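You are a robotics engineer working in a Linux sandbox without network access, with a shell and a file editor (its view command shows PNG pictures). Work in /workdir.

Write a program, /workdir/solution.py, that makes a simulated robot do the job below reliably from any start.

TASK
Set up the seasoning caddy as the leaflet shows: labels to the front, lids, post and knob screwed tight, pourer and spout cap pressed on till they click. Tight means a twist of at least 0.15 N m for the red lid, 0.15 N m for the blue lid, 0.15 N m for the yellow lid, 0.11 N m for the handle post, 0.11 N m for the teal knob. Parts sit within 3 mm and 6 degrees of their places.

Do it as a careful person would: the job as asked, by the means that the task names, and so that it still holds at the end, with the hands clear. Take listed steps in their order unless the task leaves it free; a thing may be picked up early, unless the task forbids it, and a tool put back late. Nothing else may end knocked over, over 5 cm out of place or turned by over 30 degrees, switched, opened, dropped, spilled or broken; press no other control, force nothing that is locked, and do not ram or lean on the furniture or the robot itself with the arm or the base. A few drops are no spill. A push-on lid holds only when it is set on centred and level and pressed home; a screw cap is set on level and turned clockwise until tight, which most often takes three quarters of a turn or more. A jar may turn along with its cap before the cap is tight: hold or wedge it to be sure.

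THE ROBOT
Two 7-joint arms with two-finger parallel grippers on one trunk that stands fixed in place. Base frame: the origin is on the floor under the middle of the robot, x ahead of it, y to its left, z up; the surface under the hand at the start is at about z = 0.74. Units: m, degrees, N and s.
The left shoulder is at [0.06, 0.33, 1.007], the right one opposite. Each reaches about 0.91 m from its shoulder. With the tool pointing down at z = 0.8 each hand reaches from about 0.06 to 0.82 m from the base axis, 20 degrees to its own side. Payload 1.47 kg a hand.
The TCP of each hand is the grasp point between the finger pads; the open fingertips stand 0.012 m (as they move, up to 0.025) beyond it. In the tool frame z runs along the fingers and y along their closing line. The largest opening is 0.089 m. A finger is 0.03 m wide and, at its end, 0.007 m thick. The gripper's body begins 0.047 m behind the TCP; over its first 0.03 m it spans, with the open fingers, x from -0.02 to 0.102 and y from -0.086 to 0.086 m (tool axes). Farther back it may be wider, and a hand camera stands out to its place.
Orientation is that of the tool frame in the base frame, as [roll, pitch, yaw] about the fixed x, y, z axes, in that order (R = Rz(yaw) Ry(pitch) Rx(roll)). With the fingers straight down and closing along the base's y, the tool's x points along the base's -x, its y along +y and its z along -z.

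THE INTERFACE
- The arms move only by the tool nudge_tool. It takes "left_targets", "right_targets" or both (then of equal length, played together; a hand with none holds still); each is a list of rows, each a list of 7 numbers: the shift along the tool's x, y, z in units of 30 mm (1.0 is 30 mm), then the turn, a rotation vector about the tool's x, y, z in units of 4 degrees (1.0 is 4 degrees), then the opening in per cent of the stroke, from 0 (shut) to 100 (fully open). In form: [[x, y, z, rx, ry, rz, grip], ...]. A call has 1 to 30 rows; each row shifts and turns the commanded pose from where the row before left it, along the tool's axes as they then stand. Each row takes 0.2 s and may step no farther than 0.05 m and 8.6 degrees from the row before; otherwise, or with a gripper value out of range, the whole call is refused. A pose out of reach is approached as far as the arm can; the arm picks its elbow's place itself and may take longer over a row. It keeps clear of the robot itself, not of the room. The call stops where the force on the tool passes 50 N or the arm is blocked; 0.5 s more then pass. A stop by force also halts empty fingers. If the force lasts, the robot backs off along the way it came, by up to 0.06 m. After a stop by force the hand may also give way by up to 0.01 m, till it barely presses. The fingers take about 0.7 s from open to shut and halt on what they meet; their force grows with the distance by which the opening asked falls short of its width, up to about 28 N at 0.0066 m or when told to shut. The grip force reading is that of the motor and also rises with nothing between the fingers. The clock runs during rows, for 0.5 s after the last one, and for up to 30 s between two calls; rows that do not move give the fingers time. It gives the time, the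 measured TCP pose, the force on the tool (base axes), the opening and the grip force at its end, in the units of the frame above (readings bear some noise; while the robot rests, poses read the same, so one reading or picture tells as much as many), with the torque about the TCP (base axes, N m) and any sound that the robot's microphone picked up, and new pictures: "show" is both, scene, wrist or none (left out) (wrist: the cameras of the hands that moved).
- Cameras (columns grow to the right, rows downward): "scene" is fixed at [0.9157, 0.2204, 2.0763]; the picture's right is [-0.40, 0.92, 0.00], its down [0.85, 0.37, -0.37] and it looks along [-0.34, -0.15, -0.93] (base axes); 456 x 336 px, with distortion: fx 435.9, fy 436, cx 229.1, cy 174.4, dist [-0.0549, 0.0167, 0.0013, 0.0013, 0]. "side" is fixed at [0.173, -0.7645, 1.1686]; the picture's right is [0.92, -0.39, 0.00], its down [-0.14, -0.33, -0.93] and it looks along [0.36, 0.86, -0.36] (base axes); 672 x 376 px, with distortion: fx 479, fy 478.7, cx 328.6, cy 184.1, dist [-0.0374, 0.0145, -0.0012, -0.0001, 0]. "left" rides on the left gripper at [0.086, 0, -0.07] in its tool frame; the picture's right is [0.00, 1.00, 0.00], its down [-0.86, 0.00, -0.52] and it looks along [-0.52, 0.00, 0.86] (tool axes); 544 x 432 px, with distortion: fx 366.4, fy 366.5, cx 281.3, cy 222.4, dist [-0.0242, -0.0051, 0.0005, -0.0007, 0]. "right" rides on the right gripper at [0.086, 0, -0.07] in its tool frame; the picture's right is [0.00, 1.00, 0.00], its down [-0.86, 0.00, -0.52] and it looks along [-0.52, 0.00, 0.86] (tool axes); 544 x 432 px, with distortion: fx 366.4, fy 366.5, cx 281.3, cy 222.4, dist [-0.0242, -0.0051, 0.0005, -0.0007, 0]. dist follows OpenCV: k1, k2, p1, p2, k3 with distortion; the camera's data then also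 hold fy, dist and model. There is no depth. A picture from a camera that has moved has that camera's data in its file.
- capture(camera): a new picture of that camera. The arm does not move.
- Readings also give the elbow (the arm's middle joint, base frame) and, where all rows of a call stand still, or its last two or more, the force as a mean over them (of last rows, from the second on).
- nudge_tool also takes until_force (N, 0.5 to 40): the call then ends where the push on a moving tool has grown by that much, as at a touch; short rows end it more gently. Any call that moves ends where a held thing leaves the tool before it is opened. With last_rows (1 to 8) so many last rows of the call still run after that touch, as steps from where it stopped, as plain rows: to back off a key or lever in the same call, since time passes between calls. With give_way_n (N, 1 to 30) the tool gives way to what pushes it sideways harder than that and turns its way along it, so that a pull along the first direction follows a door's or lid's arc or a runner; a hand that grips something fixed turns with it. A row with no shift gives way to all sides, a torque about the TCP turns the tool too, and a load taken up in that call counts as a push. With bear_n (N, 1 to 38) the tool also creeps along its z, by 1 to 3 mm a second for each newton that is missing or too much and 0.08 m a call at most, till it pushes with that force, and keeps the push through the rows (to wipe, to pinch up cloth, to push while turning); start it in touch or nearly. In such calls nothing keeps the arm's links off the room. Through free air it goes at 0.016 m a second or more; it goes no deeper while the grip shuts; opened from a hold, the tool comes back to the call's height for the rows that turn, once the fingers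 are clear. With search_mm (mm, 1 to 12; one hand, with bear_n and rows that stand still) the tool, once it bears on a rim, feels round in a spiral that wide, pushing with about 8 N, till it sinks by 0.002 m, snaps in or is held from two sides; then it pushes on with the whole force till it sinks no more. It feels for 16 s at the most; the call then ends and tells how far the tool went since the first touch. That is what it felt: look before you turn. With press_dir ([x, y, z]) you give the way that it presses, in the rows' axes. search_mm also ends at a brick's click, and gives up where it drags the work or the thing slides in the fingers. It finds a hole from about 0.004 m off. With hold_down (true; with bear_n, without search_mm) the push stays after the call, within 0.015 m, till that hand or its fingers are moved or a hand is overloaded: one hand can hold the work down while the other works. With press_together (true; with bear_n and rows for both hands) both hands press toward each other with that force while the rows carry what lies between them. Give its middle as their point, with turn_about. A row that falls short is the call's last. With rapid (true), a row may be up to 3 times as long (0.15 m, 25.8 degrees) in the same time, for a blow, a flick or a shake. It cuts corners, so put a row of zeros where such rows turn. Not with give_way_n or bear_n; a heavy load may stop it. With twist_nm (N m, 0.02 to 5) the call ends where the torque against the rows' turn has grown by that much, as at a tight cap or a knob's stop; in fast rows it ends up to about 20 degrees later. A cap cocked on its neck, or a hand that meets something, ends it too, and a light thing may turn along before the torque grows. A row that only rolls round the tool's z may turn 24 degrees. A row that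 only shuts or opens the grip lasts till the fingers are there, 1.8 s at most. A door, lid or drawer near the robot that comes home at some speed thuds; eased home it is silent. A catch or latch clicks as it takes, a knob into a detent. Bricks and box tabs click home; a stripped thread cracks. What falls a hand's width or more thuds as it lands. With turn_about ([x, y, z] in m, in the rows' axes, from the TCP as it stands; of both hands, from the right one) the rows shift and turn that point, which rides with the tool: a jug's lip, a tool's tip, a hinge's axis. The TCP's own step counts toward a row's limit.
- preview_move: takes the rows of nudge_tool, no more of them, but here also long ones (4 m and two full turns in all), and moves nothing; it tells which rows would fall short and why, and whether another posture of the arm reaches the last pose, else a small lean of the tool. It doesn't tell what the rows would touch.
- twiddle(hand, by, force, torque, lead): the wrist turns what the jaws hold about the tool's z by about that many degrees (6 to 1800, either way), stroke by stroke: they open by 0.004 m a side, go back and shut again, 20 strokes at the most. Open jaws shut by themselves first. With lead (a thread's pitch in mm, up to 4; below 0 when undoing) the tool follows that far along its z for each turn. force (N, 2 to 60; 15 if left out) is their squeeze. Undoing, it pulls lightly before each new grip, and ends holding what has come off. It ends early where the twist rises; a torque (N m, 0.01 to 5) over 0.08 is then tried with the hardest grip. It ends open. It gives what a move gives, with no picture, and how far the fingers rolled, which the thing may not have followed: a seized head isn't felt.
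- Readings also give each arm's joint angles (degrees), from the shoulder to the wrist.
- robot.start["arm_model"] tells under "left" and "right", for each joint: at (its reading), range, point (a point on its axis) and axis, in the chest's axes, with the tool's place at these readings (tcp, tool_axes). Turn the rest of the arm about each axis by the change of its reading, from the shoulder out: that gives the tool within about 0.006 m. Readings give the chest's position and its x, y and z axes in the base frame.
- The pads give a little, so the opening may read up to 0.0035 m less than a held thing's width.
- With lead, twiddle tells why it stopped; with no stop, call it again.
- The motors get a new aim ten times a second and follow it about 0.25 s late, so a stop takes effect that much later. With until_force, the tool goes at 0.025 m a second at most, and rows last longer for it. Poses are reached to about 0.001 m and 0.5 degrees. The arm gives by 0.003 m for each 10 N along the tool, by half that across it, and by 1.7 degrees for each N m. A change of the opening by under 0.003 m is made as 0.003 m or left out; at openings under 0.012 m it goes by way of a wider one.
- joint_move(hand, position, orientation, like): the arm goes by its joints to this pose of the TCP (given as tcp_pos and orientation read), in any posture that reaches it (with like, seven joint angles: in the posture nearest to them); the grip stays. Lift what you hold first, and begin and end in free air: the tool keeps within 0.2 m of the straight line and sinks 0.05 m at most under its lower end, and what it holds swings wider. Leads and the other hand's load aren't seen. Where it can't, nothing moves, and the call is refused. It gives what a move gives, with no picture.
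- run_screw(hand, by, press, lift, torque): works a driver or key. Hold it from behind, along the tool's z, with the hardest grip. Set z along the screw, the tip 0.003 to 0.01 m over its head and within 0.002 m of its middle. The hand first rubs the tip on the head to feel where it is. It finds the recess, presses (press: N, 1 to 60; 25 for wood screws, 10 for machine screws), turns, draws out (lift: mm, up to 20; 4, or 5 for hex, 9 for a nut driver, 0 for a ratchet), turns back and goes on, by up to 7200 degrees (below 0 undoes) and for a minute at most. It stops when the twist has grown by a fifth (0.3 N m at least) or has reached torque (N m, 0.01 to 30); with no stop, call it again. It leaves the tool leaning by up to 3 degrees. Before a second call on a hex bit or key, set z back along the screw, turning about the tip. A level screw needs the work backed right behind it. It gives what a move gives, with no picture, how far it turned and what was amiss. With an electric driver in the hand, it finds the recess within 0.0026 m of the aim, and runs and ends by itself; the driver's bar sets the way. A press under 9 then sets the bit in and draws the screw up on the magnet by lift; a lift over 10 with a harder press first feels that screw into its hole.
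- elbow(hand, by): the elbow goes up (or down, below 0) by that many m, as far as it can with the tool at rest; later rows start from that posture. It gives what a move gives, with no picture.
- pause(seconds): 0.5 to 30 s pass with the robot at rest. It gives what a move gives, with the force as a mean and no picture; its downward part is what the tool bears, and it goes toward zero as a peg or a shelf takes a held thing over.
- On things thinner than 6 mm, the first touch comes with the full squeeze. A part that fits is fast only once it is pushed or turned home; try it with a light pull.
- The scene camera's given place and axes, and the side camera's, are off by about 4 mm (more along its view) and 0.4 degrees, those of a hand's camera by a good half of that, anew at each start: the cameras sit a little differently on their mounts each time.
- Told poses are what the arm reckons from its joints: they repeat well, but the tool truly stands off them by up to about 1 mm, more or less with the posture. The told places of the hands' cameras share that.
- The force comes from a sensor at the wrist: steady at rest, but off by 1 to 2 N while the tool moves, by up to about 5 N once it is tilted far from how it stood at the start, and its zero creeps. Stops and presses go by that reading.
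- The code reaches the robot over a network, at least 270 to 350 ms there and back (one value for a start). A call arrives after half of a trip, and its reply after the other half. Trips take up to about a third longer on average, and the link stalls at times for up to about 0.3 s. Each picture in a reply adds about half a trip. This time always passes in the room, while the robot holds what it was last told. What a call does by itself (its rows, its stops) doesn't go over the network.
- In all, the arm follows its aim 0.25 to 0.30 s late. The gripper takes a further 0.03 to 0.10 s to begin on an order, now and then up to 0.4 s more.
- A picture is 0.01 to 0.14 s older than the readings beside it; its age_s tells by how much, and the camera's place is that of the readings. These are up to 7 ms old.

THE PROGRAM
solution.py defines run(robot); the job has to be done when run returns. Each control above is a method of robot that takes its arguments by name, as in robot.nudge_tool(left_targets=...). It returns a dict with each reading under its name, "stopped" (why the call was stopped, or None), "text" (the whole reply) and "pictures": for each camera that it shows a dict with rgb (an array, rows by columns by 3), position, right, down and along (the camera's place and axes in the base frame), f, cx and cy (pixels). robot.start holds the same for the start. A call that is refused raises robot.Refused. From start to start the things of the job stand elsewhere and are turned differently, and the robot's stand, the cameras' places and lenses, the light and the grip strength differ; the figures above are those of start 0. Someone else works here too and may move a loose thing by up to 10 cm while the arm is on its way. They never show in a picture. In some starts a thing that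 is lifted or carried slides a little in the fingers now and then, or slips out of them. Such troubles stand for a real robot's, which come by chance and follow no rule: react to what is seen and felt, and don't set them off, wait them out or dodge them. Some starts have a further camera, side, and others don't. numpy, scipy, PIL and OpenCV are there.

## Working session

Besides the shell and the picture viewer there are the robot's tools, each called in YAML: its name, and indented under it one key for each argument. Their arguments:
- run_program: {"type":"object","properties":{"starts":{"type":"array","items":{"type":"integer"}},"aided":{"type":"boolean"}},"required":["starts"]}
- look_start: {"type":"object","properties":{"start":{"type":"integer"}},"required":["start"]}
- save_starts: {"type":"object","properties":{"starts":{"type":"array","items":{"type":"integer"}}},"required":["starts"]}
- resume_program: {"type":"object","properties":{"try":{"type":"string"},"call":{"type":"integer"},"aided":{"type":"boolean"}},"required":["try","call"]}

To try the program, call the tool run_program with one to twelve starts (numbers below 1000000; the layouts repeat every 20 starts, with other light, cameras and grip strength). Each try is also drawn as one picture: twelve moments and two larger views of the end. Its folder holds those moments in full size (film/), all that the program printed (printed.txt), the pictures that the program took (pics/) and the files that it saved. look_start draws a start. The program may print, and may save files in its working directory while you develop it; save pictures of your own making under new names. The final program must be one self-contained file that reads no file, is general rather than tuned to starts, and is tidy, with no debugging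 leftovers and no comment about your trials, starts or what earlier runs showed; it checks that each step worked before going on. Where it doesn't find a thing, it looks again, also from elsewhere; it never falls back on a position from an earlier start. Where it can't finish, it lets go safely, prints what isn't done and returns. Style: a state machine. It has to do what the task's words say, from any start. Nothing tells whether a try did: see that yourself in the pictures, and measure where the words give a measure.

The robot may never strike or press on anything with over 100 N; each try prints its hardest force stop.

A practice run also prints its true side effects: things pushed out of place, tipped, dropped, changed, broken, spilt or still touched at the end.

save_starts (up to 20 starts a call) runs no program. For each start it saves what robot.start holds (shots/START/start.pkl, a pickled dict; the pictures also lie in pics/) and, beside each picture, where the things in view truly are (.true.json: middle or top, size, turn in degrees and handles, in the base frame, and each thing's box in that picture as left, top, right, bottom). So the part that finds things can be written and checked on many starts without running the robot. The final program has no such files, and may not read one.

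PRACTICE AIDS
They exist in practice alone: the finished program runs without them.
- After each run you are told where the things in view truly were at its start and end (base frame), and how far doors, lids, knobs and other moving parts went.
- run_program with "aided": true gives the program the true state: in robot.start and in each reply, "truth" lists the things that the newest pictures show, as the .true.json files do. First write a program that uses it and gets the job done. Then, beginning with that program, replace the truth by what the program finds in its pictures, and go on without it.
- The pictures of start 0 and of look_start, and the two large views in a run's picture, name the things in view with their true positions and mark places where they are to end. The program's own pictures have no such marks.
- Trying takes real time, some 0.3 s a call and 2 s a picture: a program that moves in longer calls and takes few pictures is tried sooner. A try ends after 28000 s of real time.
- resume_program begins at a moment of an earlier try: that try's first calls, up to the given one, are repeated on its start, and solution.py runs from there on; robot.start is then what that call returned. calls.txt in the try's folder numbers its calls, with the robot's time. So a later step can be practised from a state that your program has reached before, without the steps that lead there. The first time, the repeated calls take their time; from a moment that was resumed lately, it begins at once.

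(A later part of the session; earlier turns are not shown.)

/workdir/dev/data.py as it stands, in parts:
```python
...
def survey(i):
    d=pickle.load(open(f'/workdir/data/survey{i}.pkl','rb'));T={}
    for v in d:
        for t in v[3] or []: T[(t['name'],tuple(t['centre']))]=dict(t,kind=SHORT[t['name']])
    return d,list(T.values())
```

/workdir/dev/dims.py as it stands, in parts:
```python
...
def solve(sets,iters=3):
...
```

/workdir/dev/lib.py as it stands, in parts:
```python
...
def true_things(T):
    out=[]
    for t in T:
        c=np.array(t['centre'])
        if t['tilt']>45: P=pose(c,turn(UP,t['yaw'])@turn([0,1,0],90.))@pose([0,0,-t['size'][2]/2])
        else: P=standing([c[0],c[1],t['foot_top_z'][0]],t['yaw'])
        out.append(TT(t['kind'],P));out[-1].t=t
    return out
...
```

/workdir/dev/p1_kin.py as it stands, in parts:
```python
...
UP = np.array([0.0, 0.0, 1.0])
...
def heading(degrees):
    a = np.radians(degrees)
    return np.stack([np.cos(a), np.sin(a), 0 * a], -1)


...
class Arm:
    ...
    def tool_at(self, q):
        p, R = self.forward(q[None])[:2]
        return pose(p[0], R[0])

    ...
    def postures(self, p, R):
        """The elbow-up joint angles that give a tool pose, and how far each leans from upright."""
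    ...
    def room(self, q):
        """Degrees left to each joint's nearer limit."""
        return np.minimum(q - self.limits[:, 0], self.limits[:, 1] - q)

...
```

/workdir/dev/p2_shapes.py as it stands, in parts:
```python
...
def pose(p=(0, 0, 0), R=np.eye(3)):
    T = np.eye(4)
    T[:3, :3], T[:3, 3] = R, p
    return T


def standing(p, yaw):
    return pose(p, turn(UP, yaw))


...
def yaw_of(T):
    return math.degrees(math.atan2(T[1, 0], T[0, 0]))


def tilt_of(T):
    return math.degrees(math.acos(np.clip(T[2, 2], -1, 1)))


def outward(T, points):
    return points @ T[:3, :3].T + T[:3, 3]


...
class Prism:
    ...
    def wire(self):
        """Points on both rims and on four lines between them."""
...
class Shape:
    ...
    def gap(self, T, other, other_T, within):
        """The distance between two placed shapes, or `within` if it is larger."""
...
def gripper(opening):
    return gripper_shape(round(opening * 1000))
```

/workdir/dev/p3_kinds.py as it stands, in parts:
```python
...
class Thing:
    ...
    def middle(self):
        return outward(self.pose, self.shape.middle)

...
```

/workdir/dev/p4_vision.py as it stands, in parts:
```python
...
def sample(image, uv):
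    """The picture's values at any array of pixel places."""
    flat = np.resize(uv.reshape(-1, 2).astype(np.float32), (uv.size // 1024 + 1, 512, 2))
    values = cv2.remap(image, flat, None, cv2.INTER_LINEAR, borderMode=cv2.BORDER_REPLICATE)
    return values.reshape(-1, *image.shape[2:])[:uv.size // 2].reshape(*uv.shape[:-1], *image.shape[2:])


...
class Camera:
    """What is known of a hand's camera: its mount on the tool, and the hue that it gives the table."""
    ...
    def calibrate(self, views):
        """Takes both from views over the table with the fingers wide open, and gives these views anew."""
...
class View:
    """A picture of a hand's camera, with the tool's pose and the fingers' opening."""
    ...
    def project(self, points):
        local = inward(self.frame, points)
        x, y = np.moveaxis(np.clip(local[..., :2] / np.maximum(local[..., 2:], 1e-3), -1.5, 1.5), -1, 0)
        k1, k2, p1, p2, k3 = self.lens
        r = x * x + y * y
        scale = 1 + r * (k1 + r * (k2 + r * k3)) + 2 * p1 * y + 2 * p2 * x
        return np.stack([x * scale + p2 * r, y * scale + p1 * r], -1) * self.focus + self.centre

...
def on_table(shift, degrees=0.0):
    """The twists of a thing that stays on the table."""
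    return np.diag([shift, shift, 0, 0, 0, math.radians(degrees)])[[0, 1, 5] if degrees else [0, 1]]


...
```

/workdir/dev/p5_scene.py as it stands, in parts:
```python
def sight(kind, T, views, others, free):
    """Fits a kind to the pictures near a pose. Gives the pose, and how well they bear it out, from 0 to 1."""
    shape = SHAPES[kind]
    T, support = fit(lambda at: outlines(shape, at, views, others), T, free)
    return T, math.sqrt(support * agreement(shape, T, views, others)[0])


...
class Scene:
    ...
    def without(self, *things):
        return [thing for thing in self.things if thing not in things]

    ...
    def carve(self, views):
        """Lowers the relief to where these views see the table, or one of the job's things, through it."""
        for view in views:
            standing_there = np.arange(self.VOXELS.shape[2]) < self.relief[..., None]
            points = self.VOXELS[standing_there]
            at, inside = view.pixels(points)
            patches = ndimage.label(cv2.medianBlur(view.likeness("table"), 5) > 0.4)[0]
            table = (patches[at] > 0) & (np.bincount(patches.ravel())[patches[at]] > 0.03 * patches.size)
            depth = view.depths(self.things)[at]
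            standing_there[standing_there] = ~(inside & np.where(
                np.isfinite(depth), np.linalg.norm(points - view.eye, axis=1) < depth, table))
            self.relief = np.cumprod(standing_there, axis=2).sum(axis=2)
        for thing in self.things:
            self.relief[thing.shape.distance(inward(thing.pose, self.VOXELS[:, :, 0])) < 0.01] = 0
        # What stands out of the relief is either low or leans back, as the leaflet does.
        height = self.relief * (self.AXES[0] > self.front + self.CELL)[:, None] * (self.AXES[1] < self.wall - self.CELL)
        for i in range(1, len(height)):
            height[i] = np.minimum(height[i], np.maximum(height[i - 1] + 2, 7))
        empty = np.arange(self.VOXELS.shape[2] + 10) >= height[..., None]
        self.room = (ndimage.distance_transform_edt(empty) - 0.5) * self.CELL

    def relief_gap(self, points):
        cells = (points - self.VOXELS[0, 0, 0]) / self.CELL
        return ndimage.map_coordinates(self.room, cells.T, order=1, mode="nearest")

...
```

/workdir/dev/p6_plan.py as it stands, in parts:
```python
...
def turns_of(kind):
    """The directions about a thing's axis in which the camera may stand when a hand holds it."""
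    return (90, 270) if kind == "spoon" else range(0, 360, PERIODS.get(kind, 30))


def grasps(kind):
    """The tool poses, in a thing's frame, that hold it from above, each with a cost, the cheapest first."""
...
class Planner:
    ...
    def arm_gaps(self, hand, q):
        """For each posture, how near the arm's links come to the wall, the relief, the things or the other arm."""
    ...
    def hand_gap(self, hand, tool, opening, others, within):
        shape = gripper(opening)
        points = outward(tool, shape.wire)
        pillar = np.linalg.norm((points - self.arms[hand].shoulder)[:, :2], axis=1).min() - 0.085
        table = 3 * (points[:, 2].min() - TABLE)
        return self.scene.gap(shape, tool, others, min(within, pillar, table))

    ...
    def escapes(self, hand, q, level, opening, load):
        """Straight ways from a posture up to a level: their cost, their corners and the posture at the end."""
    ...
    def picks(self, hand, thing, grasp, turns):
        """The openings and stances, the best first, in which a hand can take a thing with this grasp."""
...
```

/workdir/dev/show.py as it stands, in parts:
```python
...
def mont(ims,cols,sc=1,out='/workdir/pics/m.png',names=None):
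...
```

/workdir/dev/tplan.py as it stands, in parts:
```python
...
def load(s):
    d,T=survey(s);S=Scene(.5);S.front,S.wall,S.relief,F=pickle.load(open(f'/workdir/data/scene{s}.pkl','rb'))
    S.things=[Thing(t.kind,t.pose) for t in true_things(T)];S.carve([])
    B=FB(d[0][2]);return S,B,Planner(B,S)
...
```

```bash
cd /workdir && for f in lib data tfind tplan mkdata x1 survey0; do echo "#### $f"; cat dev/$f.py; done; ls data runs | tr '\n' ' '
```

```text
#### lib
import glob,sys,os
sys.path.insert(0,'/workdir/dev')
for f in sorted(glob.glob('/workdir/dev/p[0-9]_*.py')): exec(compile(open(f).read(),f,'exec'))
from data import *
from show import mont
np.set_printoptions(precision=2,suppress=True,linewidth=170)
def toolof(st,h): return pose(st[h+'_tcp_pos'],Rotation.from_euler('xyz',st[h+'_orientation'],degrees=True).as_matrix())
class TT:
    def __init__(s,kind,T): s.kind=s.name=kind;s.shape=SHAPES[kind];s.pose=T
def true_things(T):
    out=[]
    for t in T:
        c=np.array(t['centre'])
        if t['tilt']>45: P=pose(c,turn(UP,t['yaw'])@turn([0,1,0],90.))@pose([0,0,-t['size'][2]/2])
        else: P=standing([c[0],c[1],t['foot_top_z'][0]],t['yaw'])
        out.append(TT(t['kind'],P));out[-1].t=t
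    return out
NOM=pose([.086,0,-.07],Rotation.from_matrix(np.array([[0,1,0],[-.8557,0,-.5175],[-.5175,0,.8557]]).T).as_matrix())
def told(p): return pose(p['position'],Rotation.from_matrix(np.array([p['right'],p['down'],p['along']]).T).as_matrix())
def load_views(i):
    d,T=survey(i);V=[]
    for h in HANDS[::-1]:
        c=[Camera(p,toolof(st,h)) for g,p,st,_ in d if g==h][0];W=c.calibrate([View(p,toolof(st,h),st[h+'_opening'],c) for g,p,st,_ in d if g==h])
        for v in W: v.hand=h
        V+=W
    return V,true_things(T)
def fit_thing(t,V,TH,free,T=None):
    oth=[x for x in TH if x is not t]
    return fit(lambda T:outlines(t.shape,T,V,oth),t.pose if T is None else T,free)
def draw(v,things,sc=1,crop=None):
    im=cv2.resize(np.clip(v.image,0,255).astype(np.uint8),None,fx=sc,fy=sc,interpolation=cv2.INTER_CUBIC)
    for t in things:
      for o in outlines(t.shape,t.pose,[v],[x for x in things if x is not t]):
        for u in (o.uv+.5)*sc-.5: cv2.circle(im,(int(round(u[0])),int(round(u[1]))),0 if sc<3 else 1,(255,0,255),-1)
    if crop is not None:
        c=v.project(outward(crop[0].pose,crop[0].shape.middle))*sc
        im=cv2.getRectSubPix(im,(crop[1],crop[1]),(float(c[0]),float(c[1])))
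    return im
#### data
import pickle,sys,numpy as np
sys.path.insert(0,'/workdir/dev')
SHORT={'bamboo caddy base':'caddy','garlic shaker':'garlic','salt shaker':'salt','pepper shaker':'pepper','oyster sauce cruet':'cruet','sifter top':'sifter','red lid':'red lid','blue lid':'blue lid','yellow lid':'yellow lid','green pourer':'pourer','black spout cap':'cap','handle post':'post','teal knob':'knob','teal spice spoon':'spoon'}
def survey(i):
    d=pickle.load(open(f'/workdir/data/survey{i}.pkl','rb'));T={}
    for v in d:
        for t in v[3] or []: T[(t['name'],tuple(t['centre']))]=dict(t,kind=SHORT[t['name']])
    return d,list(T.values())
#### tfind
exec(open('/workdir/dev/lib.py').read())
import time
KINDS=list(SHAPES)+['sifter']*2
for s in map(int,sys.argv[1:]):
    V,TH=load_views(s);t0=time.time()
    S=Scene(.46);S.measure_table(V);F=S.find(KINDS,V,(0,-1),(1,1));t1=time.time();o=[];L=[]
    for t in F:
        t.pose,sc=sight(t.kind,t.pose,V,S.without(t),on_table(.003,6*(t.kind in PERIODS or tilt_of(t.pose)>45)))
        if t.kind in POCKETS: read_label(t,V,S.without(t))
        m=min((x for x in TH if x.kind==t.kind),key=lambda x:np.linalg.norm(outward(x.pose,x.shape.middle)-t.middle))
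        e=np.linalg.norm(outward(m.pose,m.shape.middle)-t.middle)*1e3
        dy=wrap(yaw_of(t.pose)-yaw_of(m.pose),PERIODS.get(t.kind,1))
        if e>6 or abs(dy)>8*(1+99*(t.kind=='spoon')) or abs(tilt_of(t.pose)-tilt_of(m.pose))>10 or sc<.35: o.append('%s e%.0f dy%.0f sc%.2f'%(t.kind,e,dy,sc))
        if t.kind in POCKETS:
            ks=label_sides(t);k=ks[0];kt=int(round(wrap(yaw_of(m.pose)-yaw_of(t.pose))/90))%4
            L.append((np.delete(t.bars,kt).max(),t.bars[kt] if t.sights[kt]>.4 else 9))
            if t.label_hue.any() and t.kind!='cruet' and max(CONTENTS,key=lambda k:t.label_hue@unit(COLOURS[POCKETS[k][1]][:2]))!=t.kind: o.append('colour %s %s'%(t.kind,t.label_hue))
            if len(ks)>1: o.append(t.kind[0]+str(len(ks))+'?'+'!'*(kt not in ks))
            elif abs(wrap(yaw_of(t.pose)+90*k-yaw_of(m.pose)))>30: o.append('WRONG LABEL %s %s %s'%(t.kind,'',''))
    S.carve(V)
    print(s,len(F),'front %.3f wall %.3f'%(S.front,S.wall),'bare %.2f lab %.2f'%(max(l[0] for l in L),min(l[1] for l in L)),o,flush=True)
    pickle.dump((S.front,S.wall,S.relief,[(t.kind,t.pose) for t in F]),open(f'/workdir/data/scene{s}.pkl','wb'))
#### tplan
exec(open('/workdir/dev/lib.py').read())
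import time
class FB:
    def __init__(s,st):
        s.arms={h:Arm(st,h) for h in HANDS};s.q={}
        for h in HANDS:
            q,l=s.arms[h].postures(HOMES[h][:3,3],HOMES[h][:3,:3]);s.q[h]=q[np.argmin(abs(l)+abs(q[:,[0,2,4]]).sum(1)/10)]
        s.homes=dict(s.q)
    def joints(s,h): return s.q[h]
    def resting_joints(s,h): return s.home[h]
def load(s):
    d,T=survey(s);S=Scene(.5);S.front,S.wall,S.relief,F=pickle.load(open(f'/workdir/data/scene{s}.pkl','rb'))
    S.things=[Thing(t.kind,t.pose) for t in true_things(T)];S.carve([])
    B=FB(d[0][2]);return S,B,Planner(B,S)
def desc(tr,thing):
    return '%s%.0f%s'%(tr.hand[0],math.degrees(math.acos(min(1,-tr.pick.tool[2,2]))),'/%.0f'%tr.cost if tr.cost>7 else '')
if __name__=='__main__':
  for s in map(int,sys.argv[1:]):
    S,B,P=load(s);o=[];t0=time.time()
    for st in leaflet():
        goal=S.of(st.base)[0].pose@st.place
        th=min((t for t in S.of(st.kind) if not t.mounted),key=lambda t:np.linalg.norm(t.middle-goal[:3,3]))
        tr=P.transfer(th,goal,st.sunk,bool(st.pitch));txt=''
        if not tr:
            tr=P.relay(th,goal,st.sunk,bool(st.pitch))
            if tr:
                txt=desc(tr,th)+'>';th.pose=tr.goal;tr=P.transfer(th,goal,st.sunk,bool(st.pitch))
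        if tr:
            r=P.route(tr.hand,B.homes[tr.hand],tr.pick.q,tr.opening)
            o.append(st.kind[:2]+':'+txt+desc(tr,th)+('' if r else ' NOROUTE'))
        else: o.append(st.kind+':FAIL')
        th.pose=goal;th.mounted=True
    print(s,'%.0fs'%(time.time()-t0),' '.join(o),flush=True)
#### mkdata
exec(open('/workdir/dev/lib.py').read())
D={}
for s in map(int,sys.argv[1:]):
    fr,w,rel,F=pickle.load(open(f'/workdir/data/scene{s}.pkl','rb'));TH=true_things(survey(s)[1])
    D[s]=dict(c=[t.t['centre'] for t in TH if t.kind=='caddy'][0],front=float(fr),wall=float(w),relief=rel.tolist(),things=[(t.kind,t.pose.round(5).tolist()) for t in TH])
print('\nDATA=',repr(D).replace(' ',' '))
#### x1

import pickle
def run(robot):
    B=Body(robot);S=Scene(.46);P=Planner(B,S)
    T=robot.start['truth'];c=[t for t in T if 'caddy' in t['name']][0]['centre']
    s=min(DATA,key=lambda s:np.linalg.norm(np.array(DATA[s]['c'])-c));D=DATA[s]
    S.front,S.wall,S.relief=D['front'],D['wall'],np.array(D['relief']);S.things=[Thing(k,np.array(p)) for k,p in D['things']];S.carve([])
    def go(h,q):
        r=P.route(h,B.joints(h),q,B.opening(h))
        if not r: print('no route');return False
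        B.glide(h,r[0])
        for w in r[1]: B.swing(h,w)
        B.glide(h,r[2]);return True
    for h in HANDS:
        B.glide(h,[raised(B.tool(h),max(0,1.07-B.tool(h)[2,3]))]);go(h,B.homes[h])
    out=[]
    def peek(tag,tg,eyes):
        L=P.lookouts(tg,eyes)
        if not L: print('none',tag);return
        h,st=L[0];o=HANDS[h=='left']
        if abs(B.joints(o)-B.homes[o]).max()>12: go(o,B.homes[o])
        if go(h,st.q):
            v=B.look(h);out.append((tag,h,v.picture,v.tool,v.opening))
    cap=S.of('cap')[0];sp=S.of('spoon')[0]
    if tilt_of(cap.pose)>45:
        for sg in (1,-1): peek('cap%d'%sg,cap.middle,[cap.middle+.14*(sg*cap.pose[:3,2]*math.cos(e)+UP*math.sin(e)) for e in(.75,)])
    b=outward(sp.pose,.1*UP)
    peek('top',b,[b+.14*UP])
    for a in (0,90): peek('side%d'%a,b,[b+.15*unit(UP+heading(yaw_of(sp.pose)+a+k)) for k in(0,180)])
    go('right',B.homes['right'])
    pickle.dump((s,out),open('close.pkl','wb'))
    h='left';B.set_opening(h,0)
    for z in(.93,):
        st=P.stances(h,[pose([.55,S.wall-.03,z],aimed(np.zeros(3),-UP,0)[:3,:3]*0+pointing_down(y,p)) for y,p in((90,45),(-90,-35))],0,S.things)
        if not st: print('no wall stance');break
        go(h,st[0].q);T=B.tool(h)
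        r=B.follow(h,between(T,pose(T[:3,3]+[0,.05,0],T[:3,:3]),.002),until_force=3)
        print(s,'edge %.3f hand y %.4f arm y %.4f'%(S.wall,outward(B.tool(h),gripper(0).wire)[:,1].max(),(B.arms[h].balls(B.joints(h)[None])[0,:,1]+Arm.BALLS[:,4]).max()),r[:60],B.force(h),B.state['left_moment'])
        B.glide(h,[T])
#### survey0

import pickle
TABLE=.74
def viewpoint(x,y,yaw,pitch,dist=.42,roll=0):
    R=pointing_down(yaw,pitch,roll)
    ray=R@np.array([-math.sin(math.radians(20)),0,math.cos(math.radians(20))])
    eye=np.array([x,y,TABLE])-ray*dist
    return pose(eye-R@np.array([.086,0,-.07]),R)
VIEWS=[('right',.35,-.18,0,8),('right',.62,-.18,0,20),('right',.48,-.22,90,15),('right',.48,-.05,-80,5),('right',.26,-.40,0,0),
('left',.48,.10,-80,15),('left',.50,.40,-90,-5),('left',.62,.27,0,20),('left',.35,.25,0,8),('left',.45,.24,20,-8),('left',.48,.33,80,25)]
def best(A,T,q0):
    q,l=A.postures(T[:3,3],T[:3,:3])
    if not len(q): return None,9
    y=(A.balls(q)[:,:,1]+A.BALLS[:,4]).max(1)
    c=abs(l)+.1*abs(q-q0)[:,[0,2,4]].sum(1)+3000*np.maximum(y-.45,0)+np.maximum(15-A.room(q).min(1),0)*2
    return q[np.argmin(c)],c.min()
def check(A,q0,q1):
    q=np.linspace(q0,q1,30);p,R,_,_=A.forward(q)
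    P=np.einsum('nij,kj->nki',R,gripper(.089).wire)+p[:,None]
    return max((A.balls(q)[:,:,1]+A.BALLS[:,4]).max(),P[...,1].max()),P[...,2].min()
def run(robot):
    st=robot.start;A={h:Arm(st,h) for h in HANDS};out=[]
    for h in HANDS: out.append((h,st['pictures'][h],{k:v for k,v in st.items() if k not in('pictures','truth')},st.get('truth')))
    for h,x,y,yaw,pitch in VIEWS:
        T=viewpoint(x,y,yaw,pitch);q0=np.array(st[h+'_joint angles']);q,c=best(A[h],T,q0)
        if q is None: print('no',h,x,y);continue
        ym,zm=check(A[h],q0,q)
        if ym>max(.475,check(A[h],q0,q0)[0]+.008) or zm<.95: print('skip',h,x,y,ym,zm);continue
        t=st['time']
        try: st=robot.joint_move(hand=h,position=T[:3,3].tolist(),orientation=Rotation.from_matrix(T[:3,:3]).as_euler('xyz',degrees=True).tolist(),like=q.tolist())
        except robot.Refused as e: print('refused',h,x,y,e);continue
        if st['stopped']: print(h,x,y,'dt %.1f dq %.0f miss %.1f'%(st['time']-t,abs(q-q0).max(),abs(q-st[h+'_joint angles']).max()),st['stopped'] or '')
        r=robot.capture(camera=h)
        out.append((h,r['pictures'][h],{k:v for k,v in st.items() if k not in('pictures','truth')},r.get('truth')))
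    pickle.dump(out,open('survey.pkl','wb'))
data: cal.pkl cands0.pkl cands10.pkl colours.pkl scene0.pkl scene1.pkl scene10.pkl scene11.pkl scene12.pkl scene13.pkl scene14.pkl scene15.pkl scene16.pkl scene17.pkl scene18.pkl scene19.pkl scene2.pkl scene3.pkl scene4.pkl scene5.pkl scene6.pkl scene7.pkl scene8.pkl scene9.pkl survey0.pkl survey1.pkl survey10.pkl survey11.pkl survey12.pkl survey13.pkl survey14.pkl survey15.pkl survey16.pkl survey17.pkl survey18.pkl survey19.pkl survey2.pkl survey3.pkl survey4.pkl survey5.pkl survey6.pkl survey7.pkl survey8.pkl survey9.pkl viewerr.pkl  runs: 002_start0 003_start0 004_start5 005_start5 006_start5 007_start5 008_start5 009_start5 010_start5 011_start5 012_start5 013_start5 014_start5 015_start5 016_start0 016_start1 016_start2 016_start3 017_start10 017_start11 017_start12 017_start13 017_start14 017_start15 017_start4 017_start5 017_start6 017_start7 017_start8 017_start9 018_start16 018_start17 018_start18 018_start19 019_start11 019_start12 019_start14 019_start18 019_start2 
```

View /workdir/start0/pics/000_scene.png

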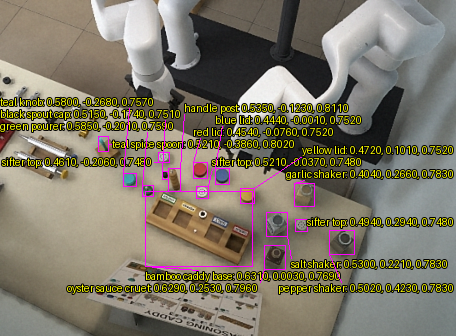

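```bash
cd /workdir && cat dev/show.py && cat > /tmp/v.py <<'E'
exec(open('/workdir/dev/lib.py').read())
ims=[]
for s in (2,11,12,14,18):
    _,out=pickle.load(open(f'/workdir/runs/019_start{s}/close.pkl','rb'))
    print(s,[(o[0],o[1]) for o in out])
    for tag,h,p,tool,op in out:
        if tag.startswith('cap'):
            V,TH=None,true_things(survey(s)[1])
            cap=[t for t in TH if t.kind=='cap'][0]
            v=View(p,tool,op,Camera(p,tool))
            c=v.project(outward(cap.pose,cap.shape.middle))
            im=cv2.resize(cv2.getRectSubPix(p['rgb'],(110,110),(float(c[0]),float(c[1]))),None,fx=2.2,fy=2.2,interpolation=cv2.INTER_CUBIC)
            cv2.putText(im,f'{s} {tag}',(3,15),0,.5,(255,0,0),1)
            ims.append(im)
mont(ims,5)
E
OMP_NUM_THREADS=1 python3 /tmp/v.py
```

```text
import cv2,numpy as np
def mont(ims,cols,sc=1,out='/workdir/pics/m.png',names=None):
    ims=[cv2.resize(np.ascontiguousarray(i[:,:,::-1]) if i.ndim==3 else cv2.cvtColor(i,cv2.COLOR_GRAY2BGR),None,fx=sc,fy=sc,interpolation=cv2.INTER_CUBIC if sc>1 else cv2.INTER_AREA) for i in ims]
    if names is not None:
        for i,n in zip(ims,names): cv2.putText(i,str(n),(3,14),0,.5,(0,255,255),1)
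    H=max(i.shape[0] for i in ims);W=max(i.shape[1] for i in ims)
    ims=[cv2.copyMakeBorder(i,0,H-i.shape[0],0,W-i.shape[1],0) for i in ims]
    while len(ims)%cols: ims.append(ims[0]*0)
    cv2.imwrite(out,np.vstack([np.hstack(ims[r:r+cols]) for r in range(0,len(ims),cols)]))
2 [('cap1', 'right'), ('cap-1', 'right'), ('top', 'right'), ('side0', 'right'), ('side90', 'right')]
11 [('cap1', 'right'), ('cap-1', 'right'), ('top', 'right'), ('side0', 'right'), ('side90', 'right')]
12 [('cap1', 'right'), ('cap-1', 'right'), ('top', 'right'), ('side0', 'right'), ('side90', 'right')]
14 [('cap1', 'right'), ('cap-1', 'right'), ('top', 'right'), ('side0', 'right'), ('side90', 'right')]
18 [('cap1', 'right'), ('cap-1', 'right'), ('top', 'right'), ('side0', 'right'), ('side90', 'right')]
```

View /workdir/pics/m.png

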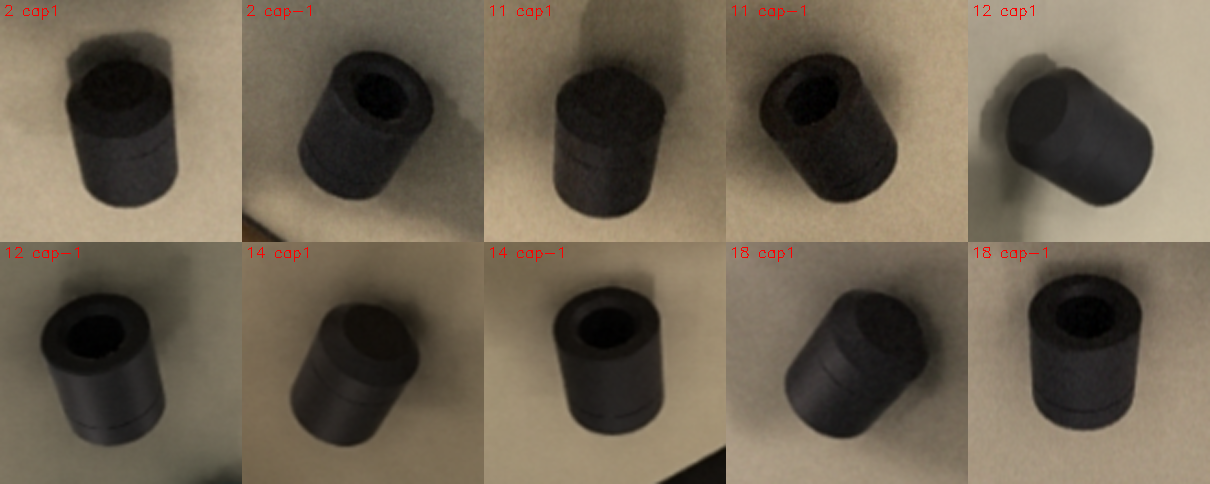

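```bash
cd /workdir && cat > /tmp/v.py <<'E'
exec(open('/workdir/dev/lib.py').read())
ims=[]
for s in (2,11,12,14,18):
    _,out=pickle.load(open(f'/workdir/runs/019_start{s}/close.pkl','rb'))
    TH=true_things(survey(s)[1])
    cam=Camera(out[0][2],out[0][3]);W=cam.calibrate([View(p,t,op,cam) for _,_,p,t,op in out])
    cap=[t for t in TH if t.kind=='cap'][0];sp=[t for t in TH if t.kind=='spoon'][0]
    T,sc=sight('cap',cap.pose,W[:2],[],on_table(.004,10))
    o=[]
    for v,z in ((W[0],.022),(W[1],0)):
        b=[np.mean(sample(v.image,v.project(outward(T,r*heading(np.arange(0,360,15.))+z*UP)))) for r in (.001,.002,.003,.004,.005,.006,.007,.008)]
        o.append(np.array(b))
    print(s,(T-cap.pose)[:3,3]*1e3,'%.2f'%sc,*o)
    for v in W[2:]:
        c=v.project(outward(sp.pose,.095*UP))
        im=cv2.resize(cv2.getRectSubPix(v.picture['rgb'],(130,130),(float(c[0]),float(c[1]))),None,fx=1.8,fy=1.8,interpolation=cv2.INTER_CUBIC)
        ims.append(im)
mont([ims[i*3+j] for j in range(3) for i in range(5)],5)
E
OMP_NUM_THREADS=1 python3 /tmp/v.py
```

```text
2 [-1.91 -0.38  0.  ] 0.49 [12.8  12.32 11.79 12.58 15.6  16.57 18.76 26.01] [ 4.55  4.91  6.16 12.56 17.12 20.03 20.25 23.17]
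11 [ 0.56 -1.39  0.  ] 0.50 [18.07 18.86 18.82 19.11 19.48 19.52 20.23 24.76] [ 4.91  4.79  4.99  8.71 14.83 20.48 20.29 21.07]
12 [0.05 0.46 0.  ] 0.55 [29.8  29.9  29.79 30.05 31.39 33.71 39.52 47.64] [ 2.62  2.63  2.53  5.26 11.12 15.63 14.63 15.82]
14 [ 0.96 -1.26  0.  ] 0.52 [15.23 15.03 14.99 15.04 17.39 19.07 21.86 29.22] [ 3.24  3.73  5.16 10.82 14.32 16.71 17.11 22.86]
18 [1.2  0.25 0.  ] 0.52 [17.93 17.95 18.21 19.39 22.67 22.79 24.27 32.37] [ 4.55  3.96  5.3  10.57 14.24 18.3  18.26 21.32]
```

View /workdir/pics/m.png

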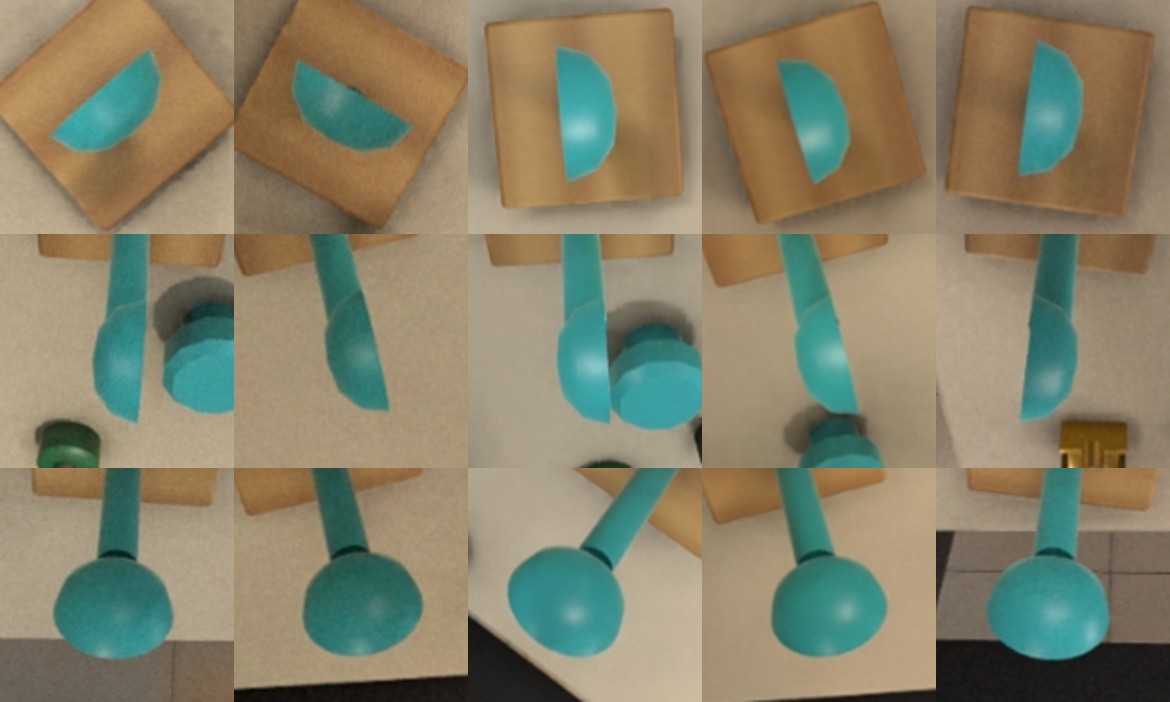

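```bash
cd /workdir
python3 - <<'E'
import re
p='/workdir/dev/tplan.py';s=open(p).read()
s=s.replace("S.things=[Thing(t.kind,t.pose) for t in true_things(T)]","S.wall+=.012;S.things=[Thing(t.kind,t.pose) for t in true_things(T)]")
open(p,'w').write(s)
p='/workdir/dev/p5_scene.py';s=open(p).read()
s=s.replace("""        height = self.relief * (self.AXES[0] > self.front + self.CELL)[:, None] * (self.AXES[1] < self.wall - self.CELL)
""","""        height = self.relief * np.outer(self.AXES[0] > self.front + 0.01, self.AXES[1] < self.wall - 0.022)
""")
open(p,'w').write(s)
E
export OMP_NUM_THREADS=1 OPENBLAS_NUM_THREADS=1; (python3 dev/tplan.py 2 9 12 > /tmp/a.txt &  python3 dev/tplan.py 11 14 19 > /tmp/b.txt; wait); cat /tmp/a.txt /tmp/b.txt
```

```text
2 11s ga:l0 sa:l0 pe:l20 cr:l30 si:l0 si:l0 si:r0 re:l0 bl:l0 ye:r0 po:r0 cap:FAIL po:r0 kn:r0 sp:r10
9 15s ga:l0 sa:l10 pe:l10 cr:l0 si:l0 si:l10 NOROUTE si:r0 re:l0 bl:l0 ye:l0 po:r0 ca:r60/7 po:r0 kn:r0 sp:r0
12 28s garlic:FAIL sa:l0 pe:l0 cr:l0 si:l0 si:l0 si:l20 re:l0 bl:l0 ye:l0 po:r0 ca:r45/11 po:r0 kn:r0 sp:r10
11 14s ga:l0 sa:l0 pe:l10 cr:l0 si:l0 si:l0 si:l10 NOROUTE re:l0 bl:l0 ye:l0 po:r0 ca:r60/7 po:r0 kn:r0 sp:r10
14 24s garlic:FAIL sa:l0 pe:l0 cr:l0 si:l0 si:l0 si:r0 re:l0 bl:l0 ye:r0 po:r0 ca:r60/7 po:r0 kn:r0 sp:r10
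19 9s ga:l0 sa:l0 pe:l0 cr:l0 si:r0 si:l0 si:l0 re:r0 bl:l0 ye:l0 NOROUTE po:l0 ca:l0 po:r0 kn:l0 sp:r10
```

```bash
cd /workdir && cat > /tmp/d.py <<'E'
__name__='x'
exec(open('/workdir/dev/tplan.py').read())
def picture(S,things,mark=None):
    sc=900;im=np.full((int(1.3*sc),int(.8*sc),3),255,np.uint8)
    px=lambda p:(int((p[0]-.1)*sc),int((.7-p[1])*sc))
    for i,x in enumerate(S.AXES[0]):
        for j,y in enumerate(S.AXES[1]):
            h=int((S.room[i,j]<0).sum())
            if h: cv2.rectangle(im,px((x-.005,y-.005)),px((x+.005,y+.005)),(255,255-8*h,255-8*h),-1)
    cv2.line(im,px((.1,S.wall)),px((.9,S.wall)),(0,0,0),1)
    for t in things:
        w=outward(t.pose,t.shape.wire);cv2.polylines(im,[cv2.convexHull(np.array([px(p) for p in w]))],True,(0,0,200),1);cv2.putText(im,t.kind[:3],px(t.middle),0,.35,(0,100,0),1)
    return im[:int(1.15*sc)]
ims=[]
for s in (2,12,14):
    S,B,P=load(s);ims.append(picture(S,S.things))
    if s>2:
        g=S.of('garlic')[0];print(s,S.wall,g.pose[:3,3]*1e3,yaw_of(g.pose),S.of('caddy')[0].pose[:3,3],yaw_of(S.of('caddy')[0].pose))
mont(ims,3,.7)
for s,k in ((9,'sifter'),(19,'yellow lid')):
    S,B,P=load(s);t=min(S.of(k),key=lambda t:t.middle[0]);print(s,t.middle)
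    for c,g in grasps(k)[:6]:
        pk=P.picks('left',t,g,turns_of(k))
        if pk: break
    op,st=pk[0];print(st.q,B.homes['left'],st.tool[:3,3],yaw_of(st.tool))
    for lv in (1.08,1.13):
        e=P.escapes('left',st.q,lv,op,None);print(lv,[(x[0],x[2]) for x in e])
        for x in e:
            way=np.linspace(B.homes['left'],x[2],12);print(P.arm_gaps('left',way),np.array([P.hand_gap('left',B.arms['left'].tool_at(q),op,S.things,.05) for q in way]))
E
export OMP_NUM_THREADS=1; python3 /tmp/d.py
```

```text
12 0.5490000000000007 [441. 509. 740.] -111.0 [0.52 0.03 0.74] -82.0
14 0.5490000000000007 [275. 491. 740.] 46.99999999999999 [0.49 0.02 0.74] -103.0
9 [0.25 0.44 0.75]
[-44.97 -38.21  19.55 177.52  18.56  40.55 -86.69] [  5.18 -46.44   1.18 136.07   0.85  90.37   6.  ] [0.24 0.44 0.77] -43.00000000000002
1.08 [(0, array([-49.84, -52.67,  10.03, 138.14,   7.98,  94.06, -86.14])), (1, array([-45.97, -54.54,  24.51, 135.12,  19.87,  96.42, -71.83])), (2, array([-43.07, -53.54,  23.17, 135.28,  18.54,  95.62, -69.91])), (3, array([-40.17, -52.62,  21.78, 135.43,  17.21,  94.9 , -68.02]))]
[0.08 0.1  0.11 0.1  0.1  0.09 0.08 0.08 0.07 0.07 0.07 0.06] [0.05 0.05 0.05 0.05 0.05 0.05 0.05 0.05 0.05 0.05 0.05 0.04]
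[0.08 0.1  0.12 0.13 0.13 0.13 0.14 0.14 0.14 0.14 0.15 0.15] [0.05 0.05 0.05 0.05 0.05 0.05 0.05 0.05 0.05 0.05 0.05 0.05]
[0.08 0.1  0.12 0.13 0.13 0.13 0.13 0.14 0.14 0.14 0.14 0.14] [0.05 0.05 0.05 0.05 0.05 0.05 0.05 0.05 0.05 0.05 0.05 0.05]
[0.08 0.1  0.11 0.13 0.13 0.13 0.13 0.13 0.14 0.14 0.14 0.14] [0.05 0.05 0.05 0.05 0.05 0.05 0.05 0.05 0.05 0.05 0.05 0.05]
1.13 [(0, array([-50.31, -49.18,   9.29, 128.07,   7.14, 100.65, -85.87])), (1, array([-47.97, -51.17,  23.12, 125.23,  18.29, 102.91, -71.74])), (2, array([-45.27, -50.34,  22.03, 125.37,  17.18, 102.27, -70.02])), (3, array([-42.05, -49.41,  20.66, 125.51,  15.87, 101.56, -67.99]))]
[0.08 0.1  0.11 0.1  0.1  0.09 0.08 0.08 0.07 0.07 0.07 0.06] [0.05 0.05 0.05 0.05 0.05 0.05 0.05 0.05 0.05 0.05 0.05 0.04]
[0.08 0.1  0.12 0.13 0.13 0.13 0.13 0.14 0.14 0.14 0.14 0.15] [0.05 0.05 0.05 0.05 0.05 0.05 0.05 0.05 0.05 0.05 0.05 0.05]
[0.08 0.1  0.12 0.13 0.13 0.13 0.13 0.13 0.14 0.14 0.14 0.14] [0.05 0.05 0.05 0.05 0.05 0.05 0.05 0.05 0.05 0.05 0.05 0.05]
[0.08 0.1  0.11 0.13 0.13 0.13 0.13 0.13 0.13 0.14 0.14 0.14] [0.05 0.05 0.05 0.05 0.05 0.05 0.05 0.05 0.05 0.05 0.05 0.05]
19 [0.28 0.2  0.75]
[-28.81   7.58  63.01 141.51 168.36 -35.6  136.49] [  5.18 -46.37   1.18 135.99   0.85  90.37   6.  ] [0.28 0.2  0.77] -87.0
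1.08 []
1.13 []
```

View /workdir/pics/m.png

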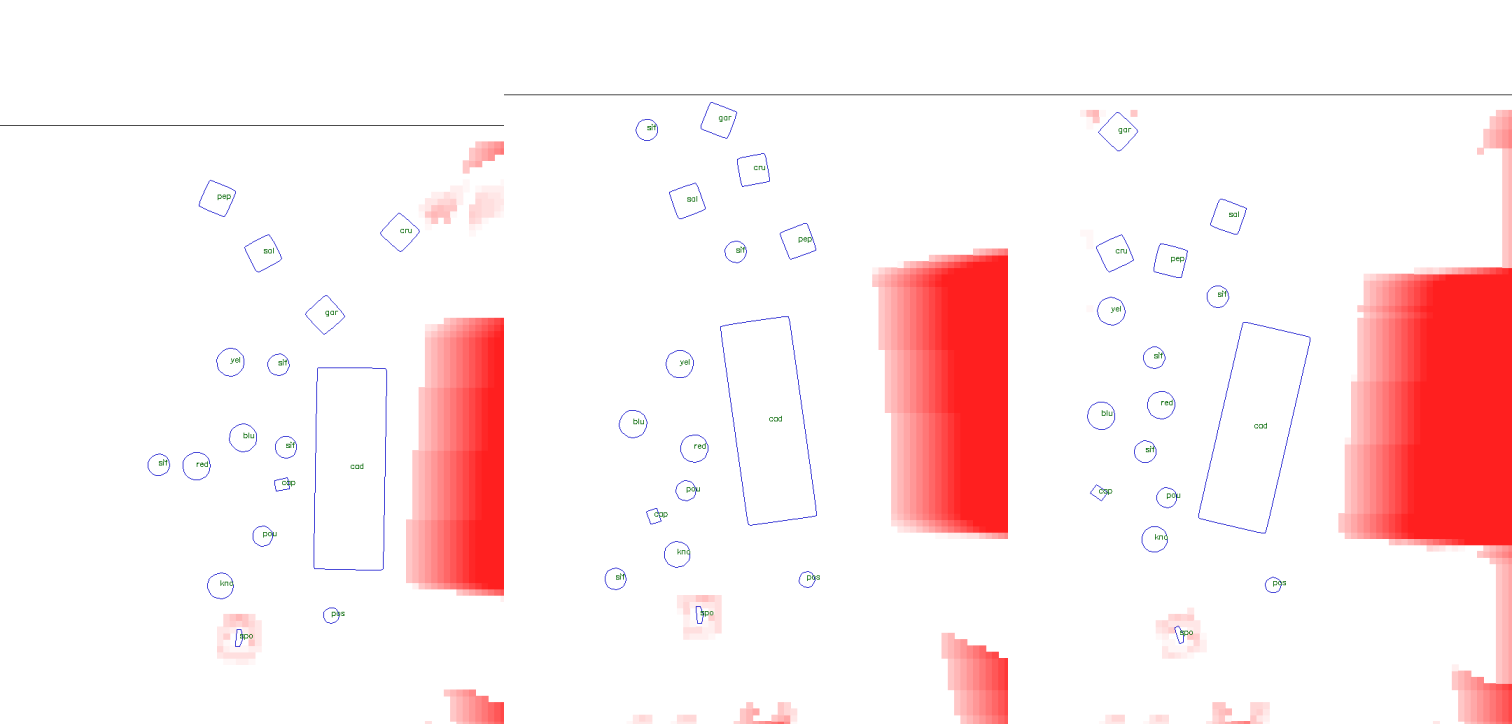

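```bash
cd /workdir && cat > /tmp/d.py <<'E'
__name__='x'
exec(open('/workdir/dev/tplan.py').read())
for s in (12,14):
    S,B,P=load(s);g=S.of('garlic')[0];arm=B.arms['left']
    print('start',s)
    for c,gr in grasps('garlic'):
        if abs(gr[0,3])>1: continue
        for yaw in (0,90,180,270):
            T=g.pose@standing([0,0,0],yaw)@gr
            gaps=[P.hand_gap('left',T,.0459+pl,S.without(g),.02) for pl in(.018,.009)]
            if max(gaps)<.002: continue
            q,l=arm.postures(T[:3,3],T[:3,:3])
            ag=P.arm_gaps('left',q).max() if len(q) else -1
            pk=P.picks('left',g,gr,[yaw])
            print('c%.1f yaw %d tilt %.0f camyaw %.0f'%(c,yaw,180-tilt_of(T),yaw_of(T)),np.array(gaps)*1e3,len(q),'%.3f'%ag,pk and (pk[0][1].q.round(),[e[0] for e in P.escapes('left',pk[0][1].q,.92,.046,(g,np.linalg.solve(T,g.pose)))]))
E
export OMP_NUM_THREADS=1; python3 /tmp/d.py | cut -c1-170
```

```text
start 12
start 14
```

```bash
cd /workdir && cat > /tmp/d.py <<'E'
__name__='x'
exec(open('/workdir/dev/tplan.py').read())
for s in (12,14):
    S,B,P=load(s);g=S.of('garlic')[0];arm=B.arms['left']
    print('start',s)
    for c,gr in grasps('garlic'):
        if c%1 and abs(c*12-round(c*12))>.01: continue
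        for yaw in (0,90,180,270):
            T=g.pose@standing([0,0,0],yaw)@gr
            sh=gripper(.055);w=outward(T,sh.wire)
            i=w[:,1].argmax()
            if S.wall-w[i,1]>-.012: print('c%.1f yaw %d tilt %.0f camyaw %.0f wall %.1f'%(c,yaw,180-tilt_of(T),yaw_of(T),(S.wall-w[i,1])*1e3),sh.wire[i]*1e3,'relief %.1f'%(S.relief_gap(w).min()*1e3),[(t.kind,round(1e3*sh.gap(T,t.shape,t.pose,.01))) for t in S.without(g) if sh.gap(T,t.shape,t.pose,.01)<.009])
E
export OMP_NUM_THREADS=1; python3 /tmp/d.py | cut -c1-170
```

```text
start 12
c0.8 yaw 0 tilt 10 camyaw -111 wall -8.4 [-60.  22. -78.] relief 277.2 []
c1.7 yaw 0 tilt 20 camyaw -111 wall 9.0 [-60.  22. -78.] relief 273.5 [('salt', 0)]
c2.5 yaw 0 tilt 30 camyaw -111 wall 12.2 [-16.   35.   21.9] relief 269.0 [('salt', -10), ('cruet', -1)]
c3.8 yaw 180 tilt 45 camyaw 69 wall 10.3 [114. -18. -60.] relief 260.4 [('salt', 2), ('cruet', -6)]
c3.8 yaw 0 tilt 45 camyaw -111 wall 14.8 [-16.   35.   21.9] relief 260.4 [('salt', -21), ('cruet', -6)]
c5.0 yaw 180 tilt 60 camyaw 69 wall 17.5 [ 16.  -35.   21.9] relief 252.9 [('salt', -15), ('cruet', -9)]
c5.0 yaw 0 tilt 60 camyaw -111 wall 17.5 [-16.   35.   21.9] relief 252.9 [('salt', -20), ('cruet', -9)]
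start 14
c0.0 yaw 180 tilt 0 camyaw -133 wall -0.9 [ -60.   22. -120.] relief -5.0 []
c0.0 yaw 270 tilt 0 camyaw -43 wall -2.5 [-12.  -71.5 -85. ] relief -0.7 []
c0.8 yaw 180 tilt 10 camyaw -133 wall 6.5 [-12.   71.5 -34.1] relief -4.9 []
c0.8 yaw 270 tilt 10 camyaw -43 wall 3.1 [-12.  -71.5 -34.1] relief -0.7 []
c1.7 yaw 90 tilt 20 camyaw 137 wall -10.8 [114.  18. -60.] relief -0.6 []
c1.7 yaw 180 tilt 20 camyaw -133 wall 13.1 [-12.   71.5 -34.1] relief -4.5 []
c1.7 yaw 270 tilt 20 camyaw -43 wall 9.4 [-12.  -71.5 -34.1] relief -0.7 []
c2.5 yaw 0 tilt 30 camyaw 47 wall 1.7 [114. -18. -60.] relief -5.0 []
c2.5 yaw 90 tilt 30 camyaw 137 wall 3.8 [114.  18. -60.] relief -0.7 []
c2.5 yaw 180 tilt 30 camyaw -133 wall 20.3 [-12.   71.5 -34.1] relief -3.6 []
c2.5 yaw 270 tilt 30 camyaw -43 wall 16.1 [-12.  -71.5 -34.1] relief -0.7 []
c3.8 yaw 0 tilt 45 camyaw 47 wall 24.2 [ 16.  -35.   21.9] relief -4.0 []
c3.8 yaw 90 tilt 45 camyaw 137 wall 23.2 [16.  35.  21.9] relief -0.6 []
c3.8 yaw 180 tilt 45 camyaw -133 wall 24.2 [-16.   35.   21.9] relief -5.0 []
c3.8 yaw 270 tilt 45 camyaw -43 wall 23.2 [-16.  -35.   21.9] relief -0.7 []
c5.0 yaw 0 tilt 60 camyaw 47 wall 26.3 [ 16.  -35.   21.9] relief -4.8 []
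c5.0 yaw 90 tilt 60 camyaw 137 wall 25.1 [16.  35.  21.9] relief -0.7 []
c5.0 yaw 180 tilt 60 camyaw -133 wall 26.3 [-16.   35.   21.9] relief -4.5 []
c5.0 yaw 270 tilt 60 camyaw -43 wall 25.1 [-16.  -35.   21.9] relief -0.7 []
```

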